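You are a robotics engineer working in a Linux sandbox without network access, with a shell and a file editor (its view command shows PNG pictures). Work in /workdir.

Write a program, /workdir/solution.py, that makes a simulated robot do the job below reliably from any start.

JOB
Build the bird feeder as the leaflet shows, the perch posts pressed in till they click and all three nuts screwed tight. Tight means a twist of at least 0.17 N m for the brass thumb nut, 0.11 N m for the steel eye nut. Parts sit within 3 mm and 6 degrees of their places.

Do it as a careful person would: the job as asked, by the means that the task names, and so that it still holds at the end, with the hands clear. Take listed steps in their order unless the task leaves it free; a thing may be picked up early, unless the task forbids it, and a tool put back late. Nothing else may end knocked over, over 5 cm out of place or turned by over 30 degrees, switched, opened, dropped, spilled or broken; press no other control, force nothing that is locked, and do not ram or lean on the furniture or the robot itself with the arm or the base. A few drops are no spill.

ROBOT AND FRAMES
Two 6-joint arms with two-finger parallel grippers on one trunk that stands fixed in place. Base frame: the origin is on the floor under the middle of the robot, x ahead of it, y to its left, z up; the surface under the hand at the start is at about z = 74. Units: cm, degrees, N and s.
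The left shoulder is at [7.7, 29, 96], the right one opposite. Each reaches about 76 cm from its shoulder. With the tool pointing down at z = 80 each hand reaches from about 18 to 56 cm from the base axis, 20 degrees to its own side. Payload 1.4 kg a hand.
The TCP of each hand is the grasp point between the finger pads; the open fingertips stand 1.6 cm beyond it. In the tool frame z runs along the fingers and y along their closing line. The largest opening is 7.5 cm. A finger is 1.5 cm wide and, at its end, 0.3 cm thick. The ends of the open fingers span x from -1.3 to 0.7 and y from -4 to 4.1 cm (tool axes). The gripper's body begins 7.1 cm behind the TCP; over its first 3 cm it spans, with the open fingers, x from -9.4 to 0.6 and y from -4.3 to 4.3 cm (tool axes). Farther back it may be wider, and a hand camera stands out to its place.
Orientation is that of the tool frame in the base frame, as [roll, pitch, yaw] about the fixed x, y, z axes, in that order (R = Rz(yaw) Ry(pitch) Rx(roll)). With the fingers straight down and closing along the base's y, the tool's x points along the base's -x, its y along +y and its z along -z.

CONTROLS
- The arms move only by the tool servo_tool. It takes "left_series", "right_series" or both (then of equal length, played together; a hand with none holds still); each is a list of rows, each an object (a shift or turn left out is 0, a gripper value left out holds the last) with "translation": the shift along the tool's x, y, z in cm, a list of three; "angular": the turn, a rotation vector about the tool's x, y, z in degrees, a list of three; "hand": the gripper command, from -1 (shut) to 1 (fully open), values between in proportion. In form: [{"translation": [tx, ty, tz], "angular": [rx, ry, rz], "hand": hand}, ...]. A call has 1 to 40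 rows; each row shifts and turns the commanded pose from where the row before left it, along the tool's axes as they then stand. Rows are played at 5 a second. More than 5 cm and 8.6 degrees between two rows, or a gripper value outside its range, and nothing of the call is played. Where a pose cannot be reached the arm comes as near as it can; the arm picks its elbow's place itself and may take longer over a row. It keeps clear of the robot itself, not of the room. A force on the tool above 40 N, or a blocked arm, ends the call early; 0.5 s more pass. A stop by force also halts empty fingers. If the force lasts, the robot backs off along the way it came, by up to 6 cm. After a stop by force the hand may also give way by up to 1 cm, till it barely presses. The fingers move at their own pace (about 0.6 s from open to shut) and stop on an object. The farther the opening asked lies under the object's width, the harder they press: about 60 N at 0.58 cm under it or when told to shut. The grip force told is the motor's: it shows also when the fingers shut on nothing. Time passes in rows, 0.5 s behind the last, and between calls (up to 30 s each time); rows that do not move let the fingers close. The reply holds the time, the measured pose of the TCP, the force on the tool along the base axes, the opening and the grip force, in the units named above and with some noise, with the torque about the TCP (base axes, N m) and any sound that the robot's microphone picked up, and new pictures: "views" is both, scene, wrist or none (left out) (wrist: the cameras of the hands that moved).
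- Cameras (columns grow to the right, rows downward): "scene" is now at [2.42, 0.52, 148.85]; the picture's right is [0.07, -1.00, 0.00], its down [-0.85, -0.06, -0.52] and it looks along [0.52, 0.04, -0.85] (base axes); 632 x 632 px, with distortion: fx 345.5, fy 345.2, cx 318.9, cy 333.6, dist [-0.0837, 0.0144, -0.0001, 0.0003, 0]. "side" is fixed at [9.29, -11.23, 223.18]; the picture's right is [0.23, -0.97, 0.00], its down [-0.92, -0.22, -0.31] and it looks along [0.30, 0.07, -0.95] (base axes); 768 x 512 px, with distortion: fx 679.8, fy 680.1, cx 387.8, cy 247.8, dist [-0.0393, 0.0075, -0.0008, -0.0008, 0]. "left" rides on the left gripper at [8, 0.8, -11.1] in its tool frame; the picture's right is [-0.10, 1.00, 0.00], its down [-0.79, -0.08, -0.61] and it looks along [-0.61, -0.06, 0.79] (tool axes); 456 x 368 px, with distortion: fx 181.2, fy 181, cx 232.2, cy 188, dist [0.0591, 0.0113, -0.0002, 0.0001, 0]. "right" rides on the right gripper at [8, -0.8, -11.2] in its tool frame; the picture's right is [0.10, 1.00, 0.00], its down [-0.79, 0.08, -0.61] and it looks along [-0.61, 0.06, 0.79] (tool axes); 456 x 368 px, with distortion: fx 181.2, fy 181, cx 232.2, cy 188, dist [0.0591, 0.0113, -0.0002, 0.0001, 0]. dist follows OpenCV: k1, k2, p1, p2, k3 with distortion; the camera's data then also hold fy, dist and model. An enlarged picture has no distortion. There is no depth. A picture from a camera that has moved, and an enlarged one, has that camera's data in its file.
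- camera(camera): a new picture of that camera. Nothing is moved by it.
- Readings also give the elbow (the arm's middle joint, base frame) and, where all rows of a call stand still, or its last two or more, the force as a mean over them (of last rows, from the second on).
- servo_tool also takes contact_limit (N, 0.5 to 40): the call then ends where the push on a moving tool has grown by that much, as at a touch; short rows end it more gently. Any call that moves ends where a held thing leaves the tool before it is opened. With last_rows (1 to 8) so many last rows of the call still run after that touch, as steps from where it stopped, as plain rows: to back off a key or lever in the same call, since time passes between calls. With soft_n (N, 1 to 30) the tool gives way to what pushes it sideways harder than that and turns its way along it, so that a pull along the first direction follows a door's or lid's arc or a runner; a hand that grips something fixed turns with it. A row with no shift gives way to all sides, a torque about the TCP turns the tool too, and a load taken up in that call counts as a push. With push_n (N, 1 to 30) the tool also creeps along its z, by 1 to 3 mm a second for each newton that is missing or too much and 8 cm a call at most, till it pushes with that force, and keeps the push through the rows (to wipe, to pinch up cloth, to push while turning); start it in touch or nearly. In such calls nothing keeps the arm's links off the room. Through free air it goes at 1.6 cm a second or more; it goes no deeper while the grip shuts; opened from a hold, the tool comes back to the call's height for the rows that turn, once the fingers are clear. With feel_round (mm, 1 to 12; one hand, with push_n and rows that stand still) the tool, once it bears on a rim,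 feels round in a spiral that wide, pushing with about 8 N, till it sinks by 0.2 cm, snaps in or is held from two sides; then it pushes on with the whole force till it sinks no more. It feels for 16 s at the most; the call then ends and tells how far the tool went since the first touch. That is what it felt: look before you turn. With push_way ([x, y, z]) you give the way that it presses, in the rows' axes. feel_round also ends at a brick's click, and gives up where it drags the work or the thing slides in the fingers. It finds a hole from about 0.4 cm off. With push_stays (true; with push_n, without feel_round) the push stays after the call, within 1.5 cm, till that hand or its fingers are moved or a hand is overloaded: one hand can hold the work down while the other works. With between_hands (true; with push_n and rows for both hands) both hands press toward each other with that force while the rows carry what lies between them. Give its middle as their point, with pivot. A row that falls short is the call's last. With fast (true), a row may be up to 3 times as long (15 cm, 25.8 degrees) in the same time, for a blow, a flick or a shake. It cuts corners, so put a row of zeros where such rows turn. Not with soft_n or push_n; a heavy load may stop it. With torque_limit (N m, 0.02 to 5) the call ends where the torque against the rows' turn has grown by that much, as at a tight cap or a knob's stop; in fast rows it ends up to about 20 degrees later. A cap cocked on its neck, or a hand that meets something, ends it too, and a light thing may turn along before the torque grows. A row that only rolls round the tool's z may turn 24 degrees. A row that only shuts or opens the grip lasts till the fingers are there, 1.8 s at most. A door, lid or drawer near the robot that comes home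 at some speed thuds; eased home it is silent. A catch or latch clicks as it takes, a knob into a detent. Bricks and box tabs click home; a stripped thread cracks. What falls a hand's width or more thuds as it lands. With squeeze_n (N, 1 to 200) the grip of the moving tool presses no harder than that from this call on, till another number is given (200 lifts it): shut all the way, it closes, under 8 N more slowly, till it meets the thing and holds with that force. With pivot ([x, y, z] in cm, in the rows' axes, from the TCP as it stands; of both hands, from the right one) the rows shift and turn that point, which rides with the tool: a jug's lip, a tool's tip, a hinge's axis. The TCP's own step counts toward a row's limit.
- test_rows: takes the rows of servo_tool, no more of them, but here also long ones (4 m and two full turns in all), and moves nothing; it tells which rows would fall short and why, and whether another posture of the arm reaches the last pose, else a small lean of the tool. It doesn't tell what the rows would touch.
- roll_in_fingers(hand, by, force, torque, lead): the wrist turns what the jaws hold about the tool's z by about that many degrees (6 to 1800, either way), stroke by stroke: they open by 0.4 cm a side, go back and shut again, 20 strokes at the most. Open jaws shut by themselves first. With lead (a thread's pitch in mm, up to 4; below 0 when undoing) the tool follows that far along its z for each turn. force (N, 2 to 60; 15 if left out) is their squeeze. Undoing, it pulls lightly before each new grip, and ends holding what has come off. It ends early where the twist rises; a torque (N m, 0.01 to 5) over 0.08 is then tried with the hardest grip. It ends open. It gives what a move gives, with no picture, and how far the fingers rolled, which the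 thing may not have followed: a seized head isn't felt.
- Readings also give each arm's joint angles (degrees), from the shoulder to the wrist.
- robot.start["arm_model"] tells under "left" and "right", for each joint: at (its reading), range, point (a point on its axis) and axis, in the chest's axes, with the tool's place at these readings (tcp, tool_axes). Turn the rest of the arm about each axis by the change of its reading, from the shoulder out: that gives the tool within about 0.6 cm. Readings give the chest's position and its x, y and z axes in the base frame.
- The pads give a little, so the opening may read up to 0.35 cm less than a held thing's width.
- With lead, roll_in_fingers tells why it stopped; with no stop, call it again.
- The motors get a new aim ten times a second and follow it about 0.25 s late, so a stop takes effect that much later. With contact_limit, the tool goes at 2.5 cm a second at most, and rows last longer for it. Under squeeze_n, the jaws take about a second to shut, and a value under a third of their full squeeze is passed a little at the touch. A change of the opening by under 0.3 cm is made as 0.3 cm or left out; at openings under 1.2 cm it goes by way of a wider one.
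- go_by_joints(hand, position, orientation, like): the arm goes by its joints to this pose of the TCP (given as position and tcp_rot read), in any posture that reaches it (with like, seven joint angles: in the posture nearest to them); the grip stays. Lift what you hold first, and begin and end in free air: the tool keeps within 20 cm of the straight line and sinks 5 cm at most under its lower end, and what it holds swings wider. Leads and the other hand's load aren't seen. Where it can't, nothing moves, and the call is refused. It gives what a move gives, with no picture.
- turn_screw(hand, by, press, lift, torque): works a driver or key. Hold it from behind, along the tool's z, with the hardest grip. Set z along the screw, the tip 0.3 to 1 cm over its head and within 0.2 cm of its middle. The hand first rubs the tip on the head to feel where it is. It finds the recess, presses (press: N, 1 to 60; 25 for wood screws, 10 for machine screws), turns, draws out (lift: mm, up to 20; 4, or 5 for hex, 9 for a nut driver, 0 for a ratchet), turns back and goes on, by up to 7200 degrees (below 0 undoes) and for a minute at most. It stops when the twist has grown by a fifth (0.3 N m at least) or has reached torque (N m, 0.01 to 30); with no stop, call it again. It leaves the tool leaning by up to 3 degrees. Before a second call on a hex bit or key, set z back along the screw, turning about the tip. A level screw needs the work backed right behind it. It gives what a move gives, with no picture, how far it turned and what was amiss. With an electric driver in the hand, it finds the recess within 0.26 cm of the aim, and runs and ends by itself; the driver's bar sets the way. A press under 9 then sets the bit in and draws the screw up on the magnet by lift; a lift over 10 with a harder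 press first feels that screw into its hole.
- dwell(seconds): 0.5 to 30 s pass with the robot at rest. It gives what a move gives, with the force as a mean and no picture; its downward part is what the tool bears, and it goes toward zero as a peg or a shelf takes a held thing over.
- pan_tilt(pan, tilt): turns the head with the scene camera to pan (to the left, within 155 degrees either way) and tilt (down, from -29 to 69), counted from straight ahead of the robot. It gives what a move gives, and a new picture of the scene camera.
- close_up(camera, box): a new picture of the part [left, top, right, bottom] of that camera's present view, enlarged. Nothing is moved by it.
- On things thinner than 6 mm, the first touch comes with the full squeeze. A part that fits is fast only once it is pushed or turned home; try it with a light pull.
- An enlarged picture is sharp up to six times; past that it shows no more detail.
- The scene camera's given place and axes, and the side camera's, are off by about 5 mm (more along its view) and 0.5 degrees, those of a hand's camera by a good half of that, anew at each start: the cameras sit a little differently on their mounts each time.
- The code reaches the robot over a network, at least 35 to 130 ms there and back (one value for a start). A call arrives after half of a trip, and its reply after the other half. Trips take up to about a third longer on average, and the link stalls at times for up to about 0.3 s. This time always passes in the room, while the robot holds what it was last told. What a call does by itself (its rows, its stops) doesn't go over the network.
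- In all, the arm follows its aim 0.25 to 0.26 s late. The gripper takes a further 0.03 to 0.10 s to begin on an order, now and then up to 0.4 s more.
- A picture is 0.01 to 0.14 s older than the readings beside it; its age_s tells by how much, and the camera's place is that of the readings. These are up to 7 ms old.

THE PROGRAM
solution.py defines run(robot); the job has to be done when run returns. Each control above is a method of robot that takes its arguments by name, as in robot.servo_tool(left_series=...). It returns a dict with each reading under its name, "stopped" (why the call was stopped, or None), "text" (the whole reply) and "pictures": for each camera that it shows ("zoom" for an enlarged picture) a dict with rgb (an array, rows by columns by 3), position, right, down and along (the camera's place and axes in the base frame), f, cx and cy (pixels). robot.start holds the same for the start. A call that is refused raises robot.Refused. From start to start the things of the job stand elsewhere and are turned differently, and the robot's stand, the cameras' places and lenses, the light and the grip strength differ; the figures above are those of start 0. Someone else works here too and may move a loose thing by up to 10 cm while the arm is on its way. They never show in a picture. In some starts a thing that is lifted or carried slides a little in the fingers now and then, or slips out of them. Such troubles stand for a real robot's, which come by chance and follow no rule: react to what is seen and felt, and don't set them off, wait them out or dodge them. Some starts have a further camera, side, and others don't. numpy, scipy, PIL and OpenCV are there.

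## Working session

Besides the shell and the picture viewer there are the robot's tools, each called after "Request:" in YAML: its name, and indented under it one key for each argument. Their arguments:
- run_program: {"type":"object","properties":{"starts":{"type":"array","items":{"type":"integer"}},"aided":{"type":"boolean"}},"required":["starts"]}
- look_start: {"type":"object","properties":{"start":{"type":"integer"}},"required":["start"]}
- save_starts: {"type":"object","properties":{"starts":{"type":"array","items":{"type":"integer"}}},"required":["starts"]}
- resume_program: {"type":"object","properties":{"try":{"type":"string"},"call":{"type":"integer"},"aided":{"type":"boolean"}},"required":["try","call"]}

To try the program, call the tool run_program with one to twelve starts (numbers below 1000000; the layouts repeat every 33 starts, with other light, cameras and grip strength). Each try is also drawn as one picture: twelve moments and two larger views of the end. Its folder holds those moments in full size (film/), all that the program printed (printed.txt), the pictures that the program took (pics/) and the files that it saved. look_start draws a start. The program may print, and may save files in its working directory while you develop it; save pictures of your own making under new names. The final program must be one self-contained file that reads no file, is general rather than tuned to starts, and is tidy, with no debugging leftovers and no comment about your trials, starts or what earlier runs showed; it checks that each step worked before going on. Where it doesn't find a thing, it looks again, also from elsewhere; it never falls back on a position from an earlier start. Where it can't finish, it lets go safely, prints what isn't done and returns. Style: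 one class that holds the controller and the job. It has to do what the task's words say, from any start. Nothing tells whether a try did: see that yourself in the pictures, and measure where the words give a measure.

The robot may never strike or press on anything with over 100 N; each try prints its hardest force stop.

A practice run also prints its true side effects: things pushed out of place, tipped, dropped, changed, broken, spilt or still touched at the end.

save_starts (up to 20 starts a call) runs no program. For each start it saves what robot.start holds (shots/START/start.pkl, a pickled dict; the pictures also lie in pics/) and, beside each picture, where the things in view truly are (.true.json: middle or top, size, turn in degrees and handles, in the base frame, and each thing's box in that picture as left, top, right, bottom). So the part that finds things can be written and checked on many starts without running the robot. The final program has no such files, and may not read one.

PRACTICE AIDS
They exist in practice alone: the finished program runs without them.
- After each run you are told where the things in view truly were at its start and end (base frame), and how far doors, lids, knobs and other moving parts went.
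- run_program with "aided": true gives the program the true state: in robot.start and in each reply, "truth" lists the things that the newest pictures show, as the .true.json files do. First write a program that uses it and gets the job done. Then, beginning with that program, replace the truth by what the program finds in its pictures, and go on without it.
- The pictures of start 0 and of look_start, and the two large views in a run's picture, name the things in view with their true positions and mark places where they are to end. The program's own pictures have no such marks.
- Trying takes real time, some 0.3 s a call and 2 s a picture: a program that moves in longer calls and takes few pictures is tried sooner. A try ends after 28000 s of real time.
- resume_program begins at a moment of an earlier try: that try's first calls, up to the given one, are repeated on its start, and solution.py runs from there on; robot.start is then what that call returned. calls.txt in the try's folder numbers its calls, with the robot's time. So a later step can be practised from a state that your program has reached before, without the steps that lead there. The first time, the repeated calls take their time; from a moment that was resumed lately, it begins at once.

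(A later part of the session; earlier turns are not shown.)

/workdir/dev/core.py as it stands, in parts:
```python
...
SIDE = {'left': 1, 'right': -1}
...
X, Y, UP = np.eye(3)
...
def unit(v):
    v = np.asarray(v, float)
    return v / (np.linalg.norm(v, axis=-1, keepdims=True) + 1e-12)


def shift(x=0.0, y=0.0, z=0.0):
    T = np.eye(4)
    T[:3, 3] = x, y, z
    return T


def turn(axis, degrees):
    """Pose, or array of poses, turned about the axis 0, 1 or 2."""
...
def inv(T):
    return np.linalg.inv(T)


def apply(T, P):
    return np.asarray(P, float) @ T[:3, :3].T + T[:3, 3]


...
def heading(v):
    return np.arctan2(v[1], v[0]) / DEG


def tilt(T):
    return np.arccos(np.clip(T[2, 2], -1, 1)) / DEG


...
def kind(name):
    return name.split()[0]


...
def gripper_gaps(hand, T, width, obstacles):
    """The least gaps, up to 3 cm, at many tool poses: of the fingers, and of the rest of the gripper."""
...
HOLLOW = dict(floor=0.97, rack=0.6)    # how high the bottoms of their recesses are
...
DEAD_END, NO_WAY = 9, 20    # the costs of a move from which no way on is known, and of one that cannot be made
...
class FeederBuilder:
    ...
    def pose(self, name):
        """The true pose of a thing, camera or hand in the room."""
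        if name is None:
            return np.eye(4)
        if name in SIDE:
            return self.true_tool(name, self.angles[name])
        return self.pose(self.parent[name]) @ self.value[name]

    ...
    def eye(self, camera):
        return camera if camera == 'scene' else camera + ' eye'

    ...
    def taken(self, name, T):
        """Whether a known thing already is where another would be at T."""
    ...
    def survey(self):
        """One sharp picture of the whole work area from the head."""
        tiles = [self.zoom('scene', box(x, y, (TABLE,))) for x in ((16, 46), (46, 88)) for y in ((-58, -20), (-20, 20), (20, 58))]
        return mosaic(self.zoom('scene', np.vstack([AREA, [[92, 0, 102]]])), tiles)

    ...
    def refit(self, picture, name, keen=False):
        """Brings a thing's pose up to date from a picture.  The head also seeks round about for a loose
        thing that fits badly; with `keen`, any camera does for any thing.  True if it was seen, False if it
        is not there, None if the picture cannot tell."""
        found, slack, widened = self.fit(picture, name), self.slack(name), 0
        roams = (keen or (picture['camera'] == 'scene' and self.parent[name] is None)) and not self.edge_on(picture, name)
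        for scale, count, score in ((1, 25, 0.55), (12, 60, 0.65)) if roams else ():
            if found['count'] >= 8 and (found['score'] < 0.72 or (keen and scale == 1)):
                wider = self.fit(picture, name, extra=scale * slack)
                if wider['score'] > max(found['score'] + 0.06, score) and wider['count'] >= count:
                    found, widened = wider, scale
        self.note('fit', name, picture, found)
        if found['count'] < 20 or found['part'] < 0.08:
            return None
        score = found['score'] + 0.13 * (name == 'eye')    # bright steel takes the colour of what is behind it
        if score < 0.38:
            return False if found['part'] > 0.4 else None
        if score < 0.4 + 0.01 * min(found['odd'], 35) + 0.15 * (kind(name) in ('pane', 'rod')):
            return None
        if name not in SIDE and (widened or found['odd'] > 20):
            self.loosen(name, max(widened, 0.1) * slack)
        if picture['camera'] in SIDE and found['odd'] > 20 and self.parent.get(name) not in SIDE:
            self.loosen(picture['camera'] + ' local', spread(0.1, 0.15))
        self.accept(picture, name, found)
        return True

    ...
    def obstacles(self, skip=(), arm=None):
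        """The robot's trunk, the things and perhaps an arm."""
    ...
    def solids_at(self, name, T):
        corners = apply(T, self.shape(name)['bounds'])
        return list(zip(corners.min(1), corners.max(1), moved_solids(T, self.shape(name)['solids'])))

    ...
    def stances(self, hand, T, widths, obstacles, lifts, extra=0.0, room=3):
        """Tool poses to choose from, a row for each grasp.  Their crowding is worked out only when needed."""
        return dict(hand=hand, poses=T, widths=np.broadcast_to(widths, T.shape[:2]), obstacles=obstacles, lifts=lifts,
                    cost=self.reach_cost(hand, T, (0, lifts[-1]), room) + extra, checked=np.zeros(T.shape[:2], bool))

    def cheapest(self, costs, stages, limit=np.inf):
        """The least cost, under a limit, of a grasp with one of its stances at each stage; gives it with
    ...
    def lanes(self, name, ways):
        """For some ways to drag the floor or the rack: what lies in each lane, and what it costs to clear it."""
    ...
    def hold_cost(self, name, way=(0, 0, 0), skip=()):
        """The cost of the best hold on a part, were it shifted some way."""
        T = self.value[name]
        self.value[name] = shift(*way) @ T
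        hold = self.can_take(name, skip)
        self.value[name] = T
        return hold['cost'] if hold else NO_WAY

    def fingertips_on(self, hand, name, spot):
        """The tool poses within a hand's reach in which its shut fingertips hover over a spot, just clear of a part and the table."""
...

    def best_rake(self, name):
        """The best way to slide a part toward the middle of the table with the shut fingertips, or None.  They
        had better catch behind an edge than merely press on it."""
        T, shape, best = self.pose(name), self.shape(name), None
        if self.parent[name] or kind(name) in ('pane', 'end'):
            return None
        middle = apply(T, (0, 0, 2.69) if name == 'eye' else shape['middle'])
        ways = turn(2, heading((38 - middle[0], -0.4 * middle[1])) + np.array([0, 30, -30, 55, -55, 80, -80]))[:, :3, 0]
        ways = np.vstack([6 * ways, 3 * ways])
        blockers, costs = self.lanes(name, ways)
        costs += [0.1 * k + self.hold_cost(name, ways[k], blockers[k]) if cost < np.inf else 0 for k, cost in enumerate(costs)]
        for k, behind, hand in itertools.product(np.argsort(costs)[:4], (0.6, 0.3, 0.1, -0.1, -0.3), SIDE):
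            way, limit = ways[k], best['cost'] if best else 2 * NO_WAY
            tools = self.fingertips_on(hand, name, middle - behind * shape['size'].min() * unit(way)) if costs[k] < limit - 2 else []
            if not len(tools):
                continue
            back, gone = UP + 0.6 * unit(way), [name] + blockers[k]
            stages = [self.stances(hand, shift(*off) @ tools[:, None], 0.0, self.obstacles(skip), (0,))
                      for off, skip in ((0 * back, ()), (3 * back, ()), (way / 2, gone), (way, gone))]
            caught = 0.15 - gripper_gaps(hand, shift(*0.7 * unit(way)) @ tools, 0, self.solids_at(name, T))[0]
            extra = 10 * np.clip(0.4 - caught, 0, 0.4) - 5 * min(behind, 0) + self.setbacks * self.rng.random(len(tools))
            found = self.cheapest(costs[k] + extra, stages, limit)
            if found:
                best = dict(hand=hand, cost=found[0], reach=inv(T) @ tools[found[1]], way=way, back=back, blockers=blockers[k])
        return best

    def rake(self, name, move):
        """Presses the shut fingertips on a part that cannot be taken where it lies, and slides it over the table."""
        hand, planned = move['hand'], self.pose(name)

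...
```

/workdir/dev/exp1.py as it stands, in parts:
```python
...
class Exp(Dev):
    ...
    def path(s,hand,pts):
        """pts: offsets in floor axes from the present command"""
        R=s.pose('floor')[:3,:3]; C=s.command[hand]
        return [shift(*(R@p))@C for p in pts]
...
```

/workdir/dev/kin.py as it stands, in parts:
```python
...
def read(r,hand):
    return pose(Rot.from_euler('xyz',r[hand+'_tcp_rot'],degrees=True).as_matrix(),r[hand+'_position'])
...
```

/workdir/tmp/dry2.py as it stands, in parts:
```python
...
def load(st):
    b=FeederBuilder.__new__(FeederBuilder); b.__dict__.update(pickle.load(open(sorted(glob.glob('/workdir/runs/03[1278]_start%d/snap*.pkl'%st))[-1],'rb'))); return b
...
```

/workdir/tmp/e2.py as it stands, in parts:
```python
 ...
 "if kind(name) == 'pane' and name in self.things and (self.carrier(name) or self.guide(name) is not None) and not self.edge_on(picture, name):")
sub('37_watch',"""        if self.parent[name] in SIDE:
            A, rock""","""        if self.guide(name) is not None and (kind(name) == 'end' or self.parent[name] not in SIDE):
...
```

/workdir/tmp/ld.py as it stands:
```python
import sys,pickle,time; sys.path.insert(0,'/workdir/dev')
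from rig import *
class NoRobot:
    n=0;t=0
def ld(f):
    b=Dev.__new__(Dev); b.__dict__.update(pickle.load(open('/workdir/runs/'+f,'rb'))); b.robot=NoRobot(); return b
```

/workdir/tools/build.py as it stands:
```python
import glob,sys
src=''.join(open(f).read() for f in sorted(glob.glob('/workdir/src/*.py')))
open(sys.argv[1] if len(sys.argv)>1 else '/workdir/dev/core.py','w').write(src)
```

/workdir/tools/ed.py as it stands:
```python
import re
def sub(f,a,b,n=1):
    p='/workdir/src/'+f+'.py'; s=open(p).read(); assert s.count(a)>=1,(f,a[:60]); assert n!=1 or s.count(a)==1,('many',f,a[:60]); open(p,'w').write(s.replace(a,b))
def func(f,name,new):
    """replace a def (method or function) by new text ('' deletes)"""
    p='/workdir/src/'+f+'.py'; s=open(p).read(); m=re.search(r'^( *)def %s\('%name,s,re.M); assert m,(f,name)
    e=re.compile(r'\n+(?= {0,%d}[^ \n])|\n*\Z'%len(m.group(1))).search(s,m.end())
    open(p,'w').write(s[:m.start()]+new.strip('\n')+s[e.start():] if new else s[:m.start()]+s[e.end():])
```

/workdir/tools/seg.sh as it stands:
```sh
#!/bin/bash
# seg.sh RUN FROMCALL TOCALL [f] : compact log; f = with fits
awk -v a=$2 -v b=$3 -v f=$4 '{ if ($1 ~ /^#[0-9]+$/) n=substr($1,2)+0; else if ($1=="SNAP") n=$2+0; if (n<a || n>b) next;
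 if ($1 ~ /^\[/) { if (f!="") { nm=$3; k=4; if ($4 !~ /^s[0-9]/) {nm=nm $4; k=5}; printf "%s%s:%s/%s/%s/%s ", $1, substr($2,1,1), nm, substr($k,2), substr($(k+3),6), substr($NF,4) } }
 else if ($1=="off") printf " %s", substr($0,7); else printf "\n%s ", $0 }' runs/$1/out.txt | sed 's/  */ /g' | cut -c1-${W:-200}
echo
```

```bash
cd /workdir && cat src/00_head.py | sed -n 95,193p; sed -n 1,60p src/15_gripper.py
```

```text
def level_spread(T, middle, place, yaw, height=0.04, lean=0.3):
    """Covariance, in its own axes, of a thing at T that may slide and turn on a level surface."""
    A = adjoint(frame(T[:3, :3].T, middle))
    return A @ spread((place, place, height), (lean, lean, yaw)) @ A.T


def heading(v):
    return np.arctan2(v[1], v[0]) / DEG


def tilt(T):
    return np.arccos(np.clip(T[2, 2], -1, 1)) / DEG


def straight(A, B, length=4.0, angle=7.0):
    """Poses on the straight way from A (left out) to B."""
    far, turned = apart(A, B)
    n = max(1, int(np.ceil(max(far / length, turned / angle))))
    d = delta(A, B)
    return [A @ step(d * k / n) for k in range(1, n + 1)]


def nearest_on(line, T):
    """The pose on a line of poses that is nearest to T."""
    dense = [line[0]] + [P for A, B in zip(line, line[1:]) for P in straight(A, B, 0.02, 0.3)]
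    return min(dense, key=lambda P: np.linalg.norm(P[:3, 3] - T[:3, 3]) + np.linalg.norm(P[:3, :3] - T[:3, :3]))


def rows(start, way):
    """The servo's rows that lead through some poses."""
    steps = [delta(A, B) for A, B in zip([start] + list(way), way)]
    return [dict(translation=d[:3].tolist(), angular=(d[3:] / DEG).tolist()) for d in steps]


# ---------------------------------------------------------------- the arm

def links(hand, q):
    """Frames of an arm's six links and of its tool, for one set of joint angles or many."""
    q, s = np.asarray(q, float), SIDE[hand]
    F = [shift(6, 30 * s, 96) @ turn(2, -s * q[..., 0])]
    F.append(F[-1] @ shift(2, 0, 0) @ turn(1, q[..., 1]))
    F.append(F[-1] @ shift(0, 0, 26.4) @ turn(1, q[..., 2]))
    F.append(F[-1] @ shift(-6, 0, 24.5) @ turn(1, q[..., 3]))
    F.append(F[-1] @ shift(0, 0, 7.4) @ turn(0, s * (90 - q[..., 4])))
    F.append(F[-1] @ turn(2, -s * q[..., 5]))
    F.append(F[-1] @ shift(4.39, 0, 16.63))
    return F


def joint_angles(hand, T):
    """Joint angles for one tool pose or many; nan beyond the arm's length."""
    s = SIDE[hand]
    wrist = (T @ [-4.39, 0, -16.63, 1])[..., :3] - [6, 30 * s, 96]
    swing = np.arctan2(wrist[..., 1], wrist[..., 0])
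    local = turn(2, -swing / DEG) @ T
    pitch = (np.arctan2(local[..., 0, 2], local[..., 2, 2]) + 1) % (2 * np.pi) - 1
    side = np.arcsin(np.clip(-local[..., 1, 2], -1, 1))
    out = np.hypot(wrist[..., 0], wrist[..., 1]) - 2 - 7.4 * np.sin(pitch)
    high = wrist[..., 2] - 7.4 * np.cos(pitch)
    upper, fore = 26.4, np.hypot(24.5, 6)
    cosine = (out ** 2 + high ** 2 - upper ** 2 - fore ** 2) / (2 * upper * fore)
    bend = np.arccos(np.where(np.abs(cosine) <= 1, cosine, np.nan))
    shoulder = np.arctan2(out, high) - np.arctan2(fore * np.sin(bend), upper + fore * np.cos(bend))
    elbow = bend + np.arctan2(6, 24.5)
    rest = turn(0, -side / DEG) @ turn(1, -pitch / DEG) @ local
    roll = np.arctan2(rest[..., 1, 0], rest[..., 0, 0])
    return np.stack([-s * swing, shoulder, elbow, pitch - shoulder - elbow,
                     np.pi / 2 - s * side, -s * roll], -1) / DEG


def joint_room(q):
    """Degrees left to the nearest joint stop or to the stretched elbow; negative beyond them."""
    low = np.maximum(JOINT_LOW, [-148, -88, STRETCHED, -88, 15, -118])
    high = np.minimum(JOINT_HIGH, [173, 118, 165, 88, 165, 118])
    return np.nan_to_num(np.minimum(q - low, high - q).min(-1), nan=-99)


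def wrist_reach(q):
    """How far the wrist lies out from the shoulder's upright axis."""
    upper, fore, hand = (np.cumsum(q[..., 1:4], -1) * DEG).T
    return 2 + 26.4 * np.sin(upper) + 24.5 * np.sin(fore) - 6 * np.cos(fore) + 7.4 * np.sin(hand)


def joint_twists(hand, F):
    """What one degree of each joint does, as columns of six-vectors in the base frame."""
    s = SIDE[hand]
    axes = [-s * F[0][:3, 2], F[1][:3, 1], F[2][:3, 1], F[3][:3, 1], -s * F[4][:3, 0], -s * F[5][:3, 2]]
    return np.array([np.r_[np.cross(f[:3, 3], a), a] for f, a in zip(F, axes)]).T * DEG


def joint_loads(hand, F):
    """Torque of the arm's own weight on each joint, N m."""
    twists, load = joint_twists(hand, F) / DEG, np.zeros(6)
    for link, middle, mass in ((1, (0, 0, 13), 1.3), (2, (-4, 0, 12), 0.9), (3, (0, 0, 5), 0.45),
                               (4, (0, 0, 2), 0.4), (5, (0, 0, 6), 0.7)):
        weight = -0.0981 * mass * UP
        load[:link + 1] += (np.r_[weight, np.cross(apply(F[link], middle), weight)] @ twists)[:link + 1]
    return load


# The finger's section, from its tip up: z, the x of its slanted edge, and its thickness.
FINGER = np.array([(1.6, -0.8, 0.29), (0.0, -2.0, 0.58), (-1.05, -2.9, 0.76), (-4.3, -5.8, 2.17), (-6.3, -7.0, 2.7)])
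FINGER_FRONT = 0.6
SIGHT = unit([-8, 0, 12])   # from the hand's camera to the fingertips
CARRIAGE = box((-9.4, 0.7), (-6.4, 6.4), (-8.8, -5.6))
FINGER_CORNERS = np.array([(x, y, z) for z, back, thick in FINGER for x in (FINGER_FRONT, back) for y in (0, thick)])
FINGER_SOLIDS = {s: np.array([hull(np.array([(x, s * y, z) for z, back, thick in FINGER[k:k + 3]
                                             for x in (FINGER_FRONT, back) for y in (0, thick)])) for k in (0, 2)])
                 for s in (1, -1)}


def fingers_shape(width=7.5):
    """The outline of the fingers as the hand's camera sees it."""
    edges = []
    for s in (1, -1):
        pad = np.array([(0.5, 0, 1.6), (-0.75, 0, 1.55), (-3.28, 0, -2)]) + [0, s * width / 2, 0]
        back = np.array([(0.6, 0.29, 1.5), (0.57, 0.76, -1.05), (0.53, 2.17, -4.3)]) * [1, s, 1] + [0, s * width / 2, 0]
        for k in (0, 1):
            edges += line(pad[k], pad[k + 1], (0, -s, 0), (-k, 0.3 * s, 1), 0.15)
            edges += line(back[k], back[k + 1], (1, 0, 0), (-1, 0.3 * s, 0), 0.2)
        edges += line((0.6, s * (width / 2 + 0.06), 1.6), (0.6, s * (width / 2 + 0.22), 1.6), (1, 0, 0), UP, 0.04)
    return make_shape(edges, [box((-9.4, 0.6), (-4.3, 4.3), (-8.7, -7.1))])


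def gripper_solids(width):
    """Fingers and their carriage in the tool frame, for what they hide."""
    reach = max(4.4, width / 2 + 2.7)
    return np.concatenate([moved_solids(shift(0, s * width / 2, 0), FINGER_SOLIDS[s]) for s in (1, -1)]
                          + [[hull(np.vstack([box((-9.4, 0.7), (-reach, reach), (-8.8, -6.1)), box((-9.4,), (-reach, reach), (-5.1,))]))]])


def finger_balls():
    """Both shut fingers as balls (x, y, z, radius) in the tool frame."""
    balls = []
    for z in (1.45, 0.9, 0.3, -0.4, -1.2, -2.1, -3.1, -4.2, -5.3):
        back, thick = (np.interp(-z, -FINGER[:, 0], FINGER[:, k]) for k in (1, 2))
        r = thick / 2
        for x in np.linspace(FINGER_FRONT - r, back + r, 3 + (z < 0) + (z < -1)):
            balls += [(x, s * r, z, r) for s in (1, -1)]
    return np.array(balls)


FINGER_BALLS = finger_balls()
CARRIAGE_BALLS = np.array([(x, y, z, r) for x, z, r in [(x, -7.4, 1.2) for x in np.linspace(-8.3, -0.5, 6)] + [(-8.9, -5.7, 0.65)]
                           for y in np.linspace(-3.2, 3.2, 6)])
MOTOR_BALLS = {hand: np.array([(-4.4, 0, z, 3.0) for z in (-10.5, -12.5, -14.5)] + [(-7.5, y, -10.0, 1.3) for y in (-0.7, 0.7)]
                              + [(x, s * 0.065 * (x + 4.4), -12.3, 0.55) for x in np.arange(-1, 8, 0.9)]
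                              + [(8.65, s * 0.85, -11.9, 1.55)]) for hand, s in SIDE.items()}


def carried(T, balls, sideways=None):
    """Where some balls are at each of many poses, perhaps shifted along the poses' y."""
    P = balls[:, :3] @ T[:, :3, :3].transpose(0, 2, 1) + T[:, None, :3, 3]
    return P if sideways is None else P + sideways[..., None] * T[:, None, :3, 1]


ARM_BALLS = {2: np.array([(0, 0, 0, 5.0)] + [(-6, 0, z, 4.2) for z in (5, 10, 15, 20)]),
             3: np.array([(0, 0, 0, 4.6), (-3.5, 0, 3, 3.8), (-5.5, 0, 7.4, 3.8), (-2, 0, 7.4, 3.8), (0.5, 0, 7.4, 3.4)]),
             1: np.array([(0, 0, 20, 4.6)])}
```

```bash
cd /workdir && grep -n "STRETCHED\s*=\|^JOINT_" src/00_head.py; sed -n 60,166p src/15_gripper.py | grep -n "def gripper_gaps" -A25; cat > tmp/far1.py <<'EOF'
exec(open('/workdir/tmp/ld.py').read())
b=ld('039_start12/snap0060.pkl'); b.gap=dict(b.width); b.setbacks=0
n='post 4'; T=b.pose(n); print(T[:3,3],T[:3,2])
for d in np.arange(0,3.1,0.25):
    print(d, b.hold_cost(n,(-d,0.12*d,0),['rack','end 1','end 2','pane 1','pane 2']), b.hold_cost(n,(-d,0.12*d,0)))
EOF
python3 tmp/far1.py
```

```text
22:JOINT_LOW = np.array([-148.0, -88, 2, -88, 2, -118])
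23:JOINT_HIGH = np.array([173.0, 118, 175, 88, 178, 118])
24:STRETCHED = 30    # with the elbow straighter than this, the soft arm starts to swing
41:def gripper_gaps(hand, T, width, obstacles):
42-    """The least gaps, up to 3 cm, at many tool poses: of the fingers, and of the rest of the gripper."""
43-    half = np.reshape(width, (-1, 1)) / 2
44-    fingers = carried(T, FINGER_BALLS, half * np.sign(FINGER_BALLS[:, 1]))
45-    carriage = carried(T, CARRIAGE_BALLS, np.maximum(half - 1.6, 0) * CARRIAGE_BALLS[:, 1] / 3.2)
46-    body = np.concatenate([carriage, carried(T, MOTOR_BALLS[hand])], 1)
47-    return gaps(fingers, FINGER_BALLS[:, 3], obstacles), gaps(body, np.r_[CARRIAGE_BALLS[:, 3], MOTOR_BALLS[hand][:, 3]], obstacles)
48-
49-
50-def raised(T, height):
51-    """Tool poses lifted straight up or, if the fingers' plane leans much, as steeply as that plane allows."""
52-    y, T = T[..., :3, 1], T.copy()
53-    T[..., :3, 3] += height * unit(UP - y * y[..., 2:] * (np.abs(y[..., 2:]) > 0.45) - 0.001 * T[..., :3, 2])
54-    return T
55-
56-
57-def gaps(P, radii, obstacles):
58-    """For each row of ball centres, the least gap (up to 3 cm) to the table and to some obstacles."""
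59-    least = np.minimum((P[..., 2] - radii).min(1) - TABLE, 3)
60-    low, high = (P - radii[:, None]).min(1) - 3, (P + radii[:, None]).max(1) + 3
61-    for a, b, planes in obstacles:
62-        rows = np.flatnonzero((low < b).all(1) & (high > a).all(1))
63-        if len(rows):
64-            near = np.maximum(a - P[rows], P[rows] - b).max(2) - radii
65-            i, j = np.nonzero(near < least[rows, None])
66-            depth = (P[rows[i], j] @ planes[:, :3].T + planes[:, 3]).max(1) - radii[j]
[ 80.16 -39.47  74.78] [-0.95  0.31  0.  ]
0.0 20 20
0.25 20 20
0.5 13.341708941352348 20
0.75 12.610275596980692 20
1.0 12.184181458787316 20
1.25 11.700365412341533 20
1.5 11.379537351277577 12.142785013450197
1.75 11.259363637524752 11.540332531997649
2.0 10.502001745702831 11.220944747108131
2.25 8.498938901901447 11.11450038952615
2.5 7.723580666229611 11.150704408545263
2.75 7.265662003540384 11.358108402831018
3.0 7.040407591184065 11.811890009258379
```

```bash
cd /workdir && W=900 tools/seg.sh 039_start12 92 104 f | head; grep -A32 -i "at the end\|truly" runs/039_start12/calls.txt | head -5; ls runs/039_start12 | grep -v "^f0"; sed -n 175,252p src/35_search.py
```

```text
#92 88s raked None [4.4, -0.5, -3.0] [49]s:floor/0.86/0.05/1 [50]s:roof/0.82/0.01/0 [51]s:end1/0.67/0.04/1 [52]s:rack/0.77/0.02/0 [53]s:end2/0.76/0.07/2 [54]s:pane1/0.61/0.05/2 [55]s:pane2/0.90/0.04/1 [56]s:rail1/0.89/0.01/0 [57]s:rail2/0.88/0.01/0 [58]s:holder/0.89/0.00/0 [59]s:wedge/0.73/0.03/1 [60]s:cup1/0.80/0.05/1 [61]s:cup2/0.88/0.01/0 [62]s:post1/0.83/0.02/0 [63]s:post2/0.79/0.02/0 [64]s:post3/0.80/0.02/1 [65]s:thumb1/0.87/0.02/0 [66]s:thumb2/0.87/0.02/0 [67]s:pan1/0.71/0.03/0 [68]s:pan2/0.63/0.03/0 [69]s:bar/0.68/0.00/0 [70]s:eye/0.67/0.02/0 [71]s:post4/0.84/7.06/10 
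missing [] 
STATE post 4 [ 69.2 -45.3 74.8] [-0.94 0.34 0.01] 2.0486803883477833 [72]r:ALL/0.76/0.42/4 [73]r:post4/0.78/0.23/0 [74]r:post4/0.62/0.20/8 [75]r:post4/0.66/0.08/2 

calls.txt
film
film.png
hunt54.jpg
hunt55.jpg
hunt59.jpg
hunt60.jpg
moves.txt
out.txt
pics
printed.txt
snap0042.pkl
snap0060.pkl
snap0126.pkl
solution.py
survey103.jpg
survey32.jpg
survey51.jpg
        self.enter(name, self.pose(name), spread(1, 1))

    def take_stock(self):
        """Parks the arms, checks from the head that things are where they were, and looks for the others."""
        for hand in SIDE:
            self.park(hand)
        picture = self.survey()
        for name in [n for n in self.things if kind(n) not in ('rod', 'leaflet') and self.parent[n] not in SIDE]:
            if name in HOLLOW:
                self.follow(name)
            elif self.refit(picture, name) is False and self.inspect('scene', name) is False:
                self.forget(name)
        self.search_thoroughly(picture, THINGS)
        self.note('survey', picture)

    def search_thoroughly(self, picture, names):
        """Searches for things as they are laid out, and for those that were lost also as they may have fallen:
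        straight into their places, on the table, or on the floor."""
        def lost():
            return [n for n in names if n in self.value and n not in self.things and 'floor' in self.things]

        for name in [n for n in lost() if kind(n) in PLACES and kind(n) not in NUTS]:
            for T in self.pose('floor') @ np.array(self.free_places(name)):
                if np.linalg.norm((T - self.pose(name))[:2, 3]) < 2 and name not in self.things:
                    self.confirm(name, picture['camera'], [self.nearest_alike(name, T, self.pose(name))], 0.4, 3, 0.55)
        self.search(picture, names)
        for on_floor in (False, True):
            if lost():
                self.search(picture, lost(), True, on_floor)

    def table_points(self):
        """Points just over the bare table, and which of them the head cannot see well."""
        P = box(range(17, 82, 2), range(-54, 55, 2), (TABLE + 0.7,))
        for name in [n for n in self.things if self.parent[n] is None]:
            P = P[gaps_between(P[:, None, :2], self.footprint(name, self.pose(name))[:, 0]) > 0.7]
        view = inv(self.pose('scene'))
        solids = [moved_solids(view @ self.pose(n), self.shape(n)['solids'], 0.4) for n in self.things if self.parent[n] not in SIDE]
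        return P, hidden(apply(view, P), np.concatenate(solids + [moved_solids(view, PLATE_SOLID, 1.0)]))

    def viewpoints(self, points):
        """Postures for a look with a hand's camera, as (hand, joint readings, which of some points it sees)."""
        obstacles, found = self.obstacles(), []
        for hand, s in SIDE.items():
            T = np.array([shift(6, 30 * s, z) @ turn(2, -s * swing) @ shift(out) @ turn(1, 180 - lean) @ turn(2, roll)
                          for z, swing, out, lean, roll in itertools.product(
                              (96, 104), range(-30, 81, 15), (24, 34, 44, 54, 62), (0, 25, 50), (0, 70, -70))])
            T = T[joint_room(self.angles_for(hand, T)) > 5]
            for tool in T[np.minimum(*self.clearances(hand, T, 7.5, obstacles)) > 2.5] if not self.held(hand) else []:
                view = inv(tool @ self.value[hand + ' eye'])
                P = apply(view, points)
                seen = (np.abs(P[:, 0]) < 0.9 * P[:, 2]) & (np.abs(P[:, 1] + 0.25 * P[:, 2]) < 0.55 * P[:, 2])
                seen &= np.linalg.norm(P, axis=1) < 40
                if seen.any():
                    solids = [moved_solids(view, np.array([o[2] for o in obstacles]), 0.3), moved_solids(view @ tool, gripper_solids(7.5), 0.3)]
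                    seen[seen] = ~hidden(P[seen], np.concatenate(solids))
                    found.append((hand, self.angles_for(hand, tool), seen))
        return found

    def hunt(self, names):
        """Looks for one of some things: from the head, then with the hands, first where the head cannot see."""
        self.take_stock()
        points, blind = self.table_points()
        worth, views = np.where(blind, 1, 0.03), []
        for _ in range(14):
            if any(n in self.things for n in names):
                return
            views = views or self.viewpoints(points)
            hand, q, seen = max(views, key=lambda view: worth[view[2]].sum())
            self.park(OTHER[hand])
            self.go(hand, q, 7.5)
            self.look_around(hand)
            best = points[seen & (worth >= 0.5 * worth[seen].max())]
            for side in (best[best[:, 1] <= np.median(best[:, 1])], best[best[:, 1] > np.median(best[:, 1])]):
                picture = self.zoom(hand, side, 4)
                if picture is not None:
                    self.search_thoroughly(picture, THINGS)
                    self.note('hunted', picture)
            worth[seen] *= 0.01
```

```bash
cd /workdir && sed -n 1,128p src/35_search.py
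```

```text
    # ------------------------------------------------------------ finding things

    def learn_table(self, picture):
        """Notes how the table looks to a camera."""
        on_table = np.zeros(picture['rgb'].shape[:2], np.uint8)
        blot(on_table, picture, apply(inv(self.pose(self.eye(picture['camera']))), box((28, 66), (-48, 48), (TABLE,))), 1)
        seen = tones(picture)[on_table > 0][::7]
        seen = seen[seen[:, 0] > np.percentile(seen[:, 0], 85) - 0.5]
        tone = np.median(seen, 0)
        for _ in range(4):
            tone = np.median(seen[np.argsort(np.abs(seen - tone)[:, 1:].sum(1))[:len(seen) // 2]], 0)
        self.table_tone[picture['camera']] = tone

    def learn_extent(self, picture):
        """Notes the usable part of the table: what the things span, and what is seen to be bare in front of them."""
        outline = np.vstack([self.footprint(n, self.pose(n)) for n in self.things])
        ahead = np.arange(max(outline[..., 0].min(), 20), 18, -1.0)
        uv = pixels(picture, apply(inv(self.pose('scene')), box(ahead, range(-36, 37, 4), (TABLE,))))
        off = sample(tones(picture), uv.reshape(len(ahead), -1, 2)) - self.table_tone['scene']
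        bare = (np.abs(off) < [0.35, 0.1, 0.06]).all(2).mean(1) > 0.8
        edge = ahead[np.argmin(np.r_[bare[:-1], False])] + 2
        front = np.float32([[[edge, -36]], [[edge, 36]]])[:2 * (edge < ahead[0])]
        self.table = cv2.convexHull(np.vstack([outline, front]))

    def unexplained(self, picture, things):
        """A mask of what the robot and some known things do not hide."""
        view = inv(self.pose(self.eye(picture['camera'])))
        mask = np.ones(picture['rgb'].shape[:2], np.uint8)
        blot(mask, picture, apply(view, PLATE), 0, 4)
        for name in things:
            T = view @ self.pose(name)
            for piece in self.shape(name)['pieces']:
                blot(mask, picture, apply(T, piece), 0, 1 + 0.3 * picture['f'] / max(T[2, 3], 10))
        for h in SIDE:
            F = self.true_links(h)
            bodies = [apply(F[link], corners) for link, corners, _ in ARM_PIECES[h] + [(6, CARRIAGE, None)] if h != picture['camera']]
            for s in (1, -1):
                bodies.append(apply(F[6] @ shift(0, s * self.width[h] / 2, 0), FINGER_CORNERS * [1, s, 1]))
            for corners in bodies:
                blot(mask, picture, apply(view, corners), 0, 4 + 0.015 * picture['f'] * (picture['camera'] == 'scene'))
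        return mask > 0

    def search(self, picture, names, any_way_up=False, on_floor=False):
        """Looks in a picture for those of the named things whose place is not known: on the table, or
        else on the feeder's floor."""
        camera, view = picture['camera'], self.pose(self.eye(picture['camera']))
        relative = tones(picture) - self.table_tone[camera]
        striking = standing_out(picture, picture['f'] / (1.2 * (view[2, 3] - TABLE)))
        in_area = np.zeros(relative.shape[:2], np.uint8)
        blot(in_area, picture, apply(inv(view), apply(self.pose('floor'), SHAPES['floor']['corners']) if on_floor else AREA), 1)
        likes, matches = {}, {}
        for name in [n for n in names if n not in self.things]:
            shape, colour = self.shape(name), self.shape(name)['colour']
            if colour not in likes:
                likes[colour] = likeness(relative, colour) * (striking if colour in ('steel', 'paper') else 1)
            beds = ['floor'] + ['pan'] * (colour != 'steel') if on_floor else []
            like, free = likes[colour], self.unexplained(picture, [n for n in self.things if kind(n) not in beds])
            places = [T for T in self.slots(name) if name == 'rack' or
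                      sample(like, pixels(picture, apply(inv(view) @ T, shape['edges'][None, :, :3]))).mean() > 0.1]
            if any(self.confirm(name, camera, [T], 0.25, 1.5, 0.4) for T in places) or (kind(name) == 'pane' and not any_way_up):
                continue
            ways = rests(name)[:None if any_way_up or kind(name) == 'post' else 1]
            if on_floor:
                ways = [shift(0, 0, SHAPES['floor']['size'][2]) @ T for T in ways]
            elif kind(name) == 'end' and not any_way_up:
                ways = [shift(0, 0, HOLLOW['rack']) @ T for T in ways]
            keys = []
            for area, window in patches(free & (in_area > 0) & (like > 0.4), 3)[:10]:
                scale = picture['f'] / apply(inv(view), ground(picture, view, (window[:2] + window[2:]) / 2, TABLE))[2]
                if area > 0.05 * np.prod(np.sort(shape['size'])[1:]) * scale ** 2:
                    key = (kind(name),) + tuple(window)
                    if key not in matches:
                        matches[key] = match_shape(picture, view, shape, ways, window, like, free)
                    keys += [key] if matches[key] and matches[key][0][0] > 0.45 else []
            for key in sorted(keys, key=lambda key: 0.2 * self.times_missed(name, matches[key][0][1]) - matches[key][0][0])[:3]:
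                poses, best = [], matches[key][0][0]
                for score, T in matches.pop(key):
                    if score > best - 0.15 and all(self.differ(T, other) for other in poses):
                        poses.append(T)
                matches[key] = []
                if self.confirm(name, camera, poses[:4], 0.25 + 0.02 * shape['size'].max(), 4, 0.66 - 0.3 * best):
                    break

    def times_missed(self, name, T):
        """How often a thing of this kind has turned out not to be near a pose."""
        return sum(sort == kind(name) and np.linalg.norm(middle - apply(T, self.shape(name)['middle'])) < 3 for sort, middle in self.mirages)

    def differ(self, A, B):
        far, turned = apart(A, B)
        return far > 0.8 or turned > 20

    def slots(self, name):
        """Free places in the rack or holder where a thing may stand."""
        if name == 'rack':
            return [self.pose(n) @ inv(SLOTS['end'][0]) for n in self.things if kind(n) == 'end']
        stand = STANDS.get(kind(name))
        places = [self.pose(stand) @ T for T in SLOTS[kind(name)]] if stand in self.things else []
        return [T for T in places if not self.taken(name, T)]

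    def taken(self, name, T):
        """Whether a known thing already is where another would be at T."""
        middle = apply(T, self.shape(name)['middle'])
        for other in [n for n in self.things if kind(n) != 'rod']:
            planes = moved_solids(self.pose(other), self.shape(other)['solids'], 0.25 * (other not in HOLLOW))
            if np.linalg.norm(apply(self.pose(other), self.shape(other)['middle']) - middle) < 1.5 or (planes @ [*middle, 1]).max(1).min() < 0:
                return True
        return False

    def settle_in_stands(self):
        """Ties what stands in a slot to its rack or holder."""
        for name in self.things:
            stand = STANDS.get(kind(name))
            if stand in self.things and self.parent[name] is None:
                for slot in SLOTS[kind(name)]:
                    T = self.nearest_alike(name, self.pose(stand) @ slot, self.pose(name))
                    far, turned = apart(T, self.pose(name))
                    if far < 1.5 and turned < 10:
                        self.loosen(name, spread((0, 0, 0.3), 1))
                        self.attach(name, stand)
                        self.measure(name, stand, inv(self.pose(stand)) @ T, spread((0.15, 0.15, 0.03), 1.5))

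    def nearest_alike(self, name, T, near):
        """Of the poses in which a thing looks as it does at T, the one nearest to another."""
        R = T[:3, :3].T @ near[:3, :3]
        yaw = heading((R[0, 0] + R[1, 1], R[1, 0] - R[0, 1]))
        span = self.shape(name)['headings']
        return T @ turn(2, yaw if kind(name) in ROUND else span * round(yaw / span))
```

```bash
cd /workdir && cat > tmp/e4.py <<'EOF'
import sys; sys.path.insert(0,'tools')
from ed import *
sub('35_search',"for other in [n for n in self.things if kind(n) != 'rod']:","for other in [n for n in self.things if kind(n) != 'rod' and n != name]:")
sub('37_watch',"""                if wider['score'] > max(found['score'] + 0.06, score) and wider['count'] >= count:
""","""                if wider['score'] > max(found['score'] + 0.06, score) and wider['count'] >= count and not \\
                        (self.parent[name] is None and name not in HOLLOW and self.taken(name, self.pose(self.eye(picture['camera'])) @ wider['pose'])):
""")
func('60_room','best_rake','''    def best_rake(self, name):
        """The best way to slide a part toward the middle of the table with the shut fingertips behind an edge
        of it, or None.  A post slides along its axis or rolls across it."""
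        T, shape, best = self.pose(name), self.shape(name), None
        if self.parent[name] or kind(name) in ('pane', 'end'):
            return None
        middle = apply(T, (0, 0, 2.69) if name == 'eye' else shape['middle'])
        headings, lengths = heading((38 - middle[0], -0.4 * middle[1])) + np.array([0, 30, -30, 55, -55, 80, -80]), (6, 3)
        if kind(name) == 'post':
            headings, lengths = heading(T[:2, 2]) + np.arange(0, 360, 90), (6, 3, 10)
        ways = np.vstack([length * turn(2, headings)[:, :3, 0] for length in lengths])
        blockers, costs = self.lanes(name, ways)
        costs += [0.05 * k + self.hold_cost(name, ways[k], blockers[k]) if cost < np.inf else 0 for k, cost in enumerate(costs)]
        for k, behind, hand in itertools.product(np.argsort(costs)[:6], (1.5, 0.85, 0.6, 0.3, 0.1, -0.1, -0.3), SIDE):
            way, limit = ways[k], best['cost'] if best else 2 * NO_WAY
            spot = middle - behind * shape['size'].min() * unit(way)
            tools = self.fingertips_on(hand, name, spot) if costs[k] < min(limit - 2, NO_WAY) and (behind < 1 or kind(name) == 'post') else []
            if not len(tools):
                continue
            back, gone = UP + 0.6 * unit(way), [name] + blockers[k]
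            stages = [self.stances(hand, shift(*off) @ tools[:, None], 0.0, self.obstacles(skip), (0,))
                      for off, skip in ((0 * back, ()), (3 * back, ()), (way / 2, gone), (way, gone))]
            caught = 0.15 - gripper_gaps(hand, shift(*0.7 * unit(way)) @ tools, 0, self.solids_at(name, T))[0]
            extra = 10 * np.clip(0.4 - caught, 0, 0.4) + 12 * (caught < 0.12) - 5 * min(behind, 0) + self.setbacks * self.rng.random(len(tools))
            found = self.cheapest(costs[k] + extra, stages, limit)
            if found:
                best = dict(hand=hand, cost=found[0], reach=inv(T) @ tools[found[1]], way=way, back=back, blockers=blockers[k], caught=caught[found[1]], behind=behind)
        return best
''')
EOF
python3 tmp/e4.py && python3 tools/build.py && ls runs/044_start38/snap0[56]* runs/044_start38/snap12* runs/039_start[156]/snap* runs/044_start34/snap00*; cat > tmp/far2.py <<'EOF'
exec(open('/workdir/tmp/ld.py').read())
def show(b,n):
    t=time.time(); m=b.best_rake(n); T=b.pose(n)
    print(n,apply(T,b.shape(n)['middle']),'hold',b.hold_cost(n),m and ('cost %.1f'%m['cost'],m['hand'],m['way'],m['blockers'],'caught %.2f behind %.2f tilt %.0f'%(m['caught'],m['behind'],180-tilt(T@m['reach'])),'tip',apply(T@m['reach'],(-0.1,0,1.6))),'%.1fs'%(time.time()-t))
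b=ld('039_start12/snap0060.pkl'); b.gap=dict(b.width); b.setbacks=0
for n in ('post 2','eye','cup 1','cup 2'):
    if n in b.things: b.things.remove(n)
show(b,'post 4')
b.value['rack']=shift(0,6,0)@b.value['rack']; show(b,'post 4')
EOF
python3 tmp/far2.py
```

```text
runs/039_start1/snap0045.pkl
runs/039_start1/snap0062.pkl
runs/039_start1/snap0127.pkl
runs/039_start5/snap0043.pkl
runs/039_start5/snap0154.pkl
runs/039_start6/snap0043.pkl
runs/039_start6/snap0109.pkl
runs/044_start34/snap0045.pkl
runs/044_start34/snap0082.pkl
runs/044_start38/snap0535.pkl
runs/044_start38/snap0562.pkl
runs/044_start38/snap0595.pkl
runs/044_start38/snap0641.pkl
runs/044_start38/snap1241.pkl
runs/044_start38/snap1257.pkl
runs/044_start38/snap1268.pkl
post 4 [ 78.23 -38.85  74.78] hold 20 None 1.5s
post 4 [ 78.23 -38.85  74.78] hold 20 ('cost 11.1', 'right', array([-5.71,  1.84,  0.  ]), [], 'caught 0.13 behind 1.50 tilt 68', 'tip', array([ 80.6 , -39.57,  75.73])) 1.8s
```

```bash
cd /workdir && cat >> tmp/far2.py <<'EOF'
name='post 4'; T=b.pose(name); shape=b.shape(name); middle=apply(T,shape['middle'])
ways = np.vstack([length * turn(2, heading(T[:2, 2]) + np.arange(0, 360, 90))[:, :3, 0] for length in (6,3,10)])
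blockers,costs=b.lanes(name,ways)
print(b.table[:,0].T)
for k,way in enumerate(ways):
    print(way,costs[k],blockers[k],b.hold_cost(name,way,blockers[k]))
for k in (0,1,9):
  way=ways[k]
  for behind in (1.5,0.85,0.6,0.3):
   for along_ in (0,0.6,1.4):
    tools=b.fingertips_on('right',name,middle-behind*1.59*unit(way)+along_*T[:3,2])
    if not len(tools): continue
    back, gone = UP + 0.6 * unit(way), [name] + blockers[k]
    stages = [b.stances('right', shift(*off) @ tools[:, None], 0.0, b.obstacles(skip), (0,)) for off, skip in ((0 * back, ()), (3 * back, ()), (way / 2, gone), (way, gone))]
    caught = 0.15 - gripper_gaps('right', shift(*0.7 * unit(way)) @ tools, 0, b.solids_at(name, T))[0]
    f=b.cheapest(10*np.clip(0.4-caught,0,0.4),stages)
    print(k,behind,along_,len(tools),f and (round(f[0],1),round(caught[f[1]],2),apply(tools[f[1]],(-0.1,0,1.6)),round(180-tilt(tools[f[1]]))))
EOF
python3 tmp/far2.py
```

```text
post 4 [ 78.23 -38.85  74.78] hold 20 None 1.5s
post 4 [ 78.23 -38.85  74.78] hold 20 ('cost 11.1', 'right', array([-5.71,  1.84,  0.  ]), [], 'caught 0.13 behind 1.50 tilt 68', 'tip', array([ 80.6 , -39.57,  75.73])) 1.8s
[[ 98.03  93.45  70.55  64.6   62.2   56.16  56.15  41.99  41.81  35.33  35.33  48.59  49.42  49.62  49.88  68.48]
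 [ -5.64  36.32  57.12  57.28  57.34  57.46  57.46  48.94  48.82  36.   -36.   -47.1  -47.6  -47.7  -47.68 -45.86]]
[-5.71  1.84  0.  ] 0.0 [] 2.2757182847954405
[-1.84 -5.71  0.  ] inf [] 11.812131544915962
[ 5.71 -1.84  0.  ] inf [] 20
[1.84 5.71 0.  ] inf [] 20
[-2.86  0.92  0.  ] 0.0 [] 7.115728873228118
[-0.92 -2.86  0.  ] inf [] 13.40836394349546
[ 2.86 -0.92  0.  ] inf [] 20
[0.92 2.86 0.  ] inf [] 20
[-9.52  3.06  0.  ] 0.0 [] 1.9954144045958335
[-3.06 -9.52  0.  ] inf [] 11.288883072289114
[ 9.52 -3.06  0.  ] inf [] 20
[3.06 9.52 0.  ] 0.0 [] 20
0 1.5 0 6 (np.float64(8.8), np.float64(0.13), array([ 80.59, -39.57,  75.73]), 68)
0 1.5 0.6 24 (np.float64(7.0), np.float64(0.17), array([ 80.02, -39.38,  75.77]), 65)
0 1.5 1.4 85 (np.float64(8.2), np.float64(0.0), array([ 79.25, -39.11,  75.98]), 68)
0 0.85 0 52 (np.float64(8.3), np.float64(0.0), array([ 79.61, -39.25,  75.96]), 65)
0 0.85 0.6 109 (np.float64(7.9), np.float64(0.0), array([ 79.03, -39.04,  75.97]), 65)
0 0.85 1.4 175 (np.float64(7.4), np.float64(0.0), array([ 78.26, -38.8 ,  75.95]), 60)
0 0.6 0 88 (np.float64(8.1), np.float64(0.0), array([ 79.22, -39.1 ,  75.98]), 68)
0 0.6 0.6 134 (np.float64(7.6), np.float64(0.0), array([ 78.65, -38.92,  75.96]), 63)
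0 0.6 1.4 225 (np.float64(7.2), np.float64(0.0), array([ 77.88, -38.68,  75.95]), 60)
0 0.3 0 125 (np.float64(7.7), np.float64(0.0), array([ 78.77, -38.96,  75.97]), 65)
0 0.3 0.6 183 (np.float64(7.3), np.float64(0.0), array([ 78.19, -38.78,  75.95]), 60)
0 0.3 1.4 272 (np.float64(7.0), np.float64(-0.24), array([ 77.43, -38.53,  75.94]), 57)
1 1.5 0 124 (np.float64(4.8), np.float64(0.37), array([ 79.04, -36.54,  75.08]), 63)
1 1.5 0.6 179 (np.float64(4.6), np.float64(0.33), array([ 78.47, -36.36,  74.63]), 60)
1 1.5 1.4 268 (np.float64(5.2), np.float64(0.19), array([ 77.7 , -36.11,  74.48]), 57)
1 0.85 0 143 (np.float64(3.6), np.float64(0.38), array([ 78.73, -37.55,  75.65]), 60)
1 0.85 0.6 205 (np.float64(3.6), np.float64(0.37), array([ 78.15, -37.36,  75.65]), 57)
1 0.85 1.4 302 (np.float64(3.2), np.float64(0.55), array([ 77.39, -37.12,  75.  ]), 57)
1 0.6 0 153 (np.float64(6.1), np.float64(0.15), array([ 78.61, -37.93,  76.09]), 63)
1 0.6 0.6 219 (np.float64(5.9), np.float64(0.14), array([ 78.04, -37.74,  76.08]), 60)
1 0.6 1.4 313 (np.float64(4.3), np.float64(0.27), array([ 77.27, -37.5 ,  75.53]), 57)
1 0.3 0 162 (np.float64(6.6), np.float64(0.31), array([ 78.46, -38.4 ,  75.83]), 60)
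1 0.3 0.6 230 (np.float64(6.6), np.float64(-0.04), array([ 77.88, -38.2 ,  75.92]), 52)
1 0.3 1.4 320 (np.float64(4.0), np.float64(0.42), array([ 77.13, -37.97,  75.4 ]), 57)
9 1.5 0 124 (np.float64(4.7), np.float64(0.37), array([ 79.04, -36.54,  75.08]), 63)
9 1.5 0.6 179 (np.float64(4.5), np.float64(0.33), array([ 78.47, -36.36,  74.63]), 60)
9 1.5 1.4 268 (np.float64(5.2), np.float64(0.19), array([ 77.7 , -36.11,  74.48]), 57)
9 0.85 0 143 (np.float64(3.6), np.float64(0.38), array([ 78.73, -37.55,  75.65]), 60)
9 0.85 0.6 205 (np.float64(3.6), np.float64(0.37), array([ 78.15, -37.36,  75.65]), 57)
9 0.85 1.4 302 (np.float64(3.2), np.float64(0.55), array([ 77.39, -37.12,  75.  ]), 57)
9 0.6 0 153 (np.float64(6.1), np.float64(0.15), array([ 78.61, -37.93,  76.09]), 63)
9 0.6 0.6 219 (np.float64(5.9), np.float64(0.14), array([ 78.04, -37.74,  76.08]), 60)
9 0.6 1.4 313 (np.float64(4.3), np.float64(0.27), array([ 77.27, -37.5 ,  75.53]), 57)
9 0.3 0 162 (np.float64(6.5), np.float64(0.31), array([ 78.46, -38.4 ,  75.83]), 60)
9 0.3 0.6 230 (np.float64(6.8), np.float64(-0.16), array([ 77.88, -38.2 ,  76.04]), 55)
9 0.3 1.4 320 (np.float64(4.0), np.float64(0.42), array([ 77.13, -37.97,  75.4 ]), 57)
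```

```bash
cd /workdir && python3 - <<'EOF'
import json,glob
d=json.load(open('shots/12/pics/000_side.true.json'))
print(type(d), [ (x.get('name')) for x in (d if isinstance(d,list) else d.get('things',[]))])
import cv2,numpy as np
ims=[cv2.resize(cv2.imread(f),(380,209)) for f in sorted(glob.glob('runs/04[1-4]_start*/survey[23]?.jpg'))]
print(len(ims)); ims=ims[:24]
while len(ims)%4: ims.append(ims[0]*0)
cv2.imwrite('tmp/a.jpg',np.vstack([np.hstack(ims[i:i+4]) for i in range(0,len(ims),4)]))
EOF
```

```text
<class 'dict'> ['feeder floor', 'seed wedge', 'steel seed pan', 'blue water cup', 'perch rail', 'hopper end', 'clear hopper pane', 'steel seed pan', 'blue water cup', 'perch rail', 'hopper end', 'clear hopper pane', 'green feeder roof', 'hanger bar', 'green perch post', 'green perch post']
18
```

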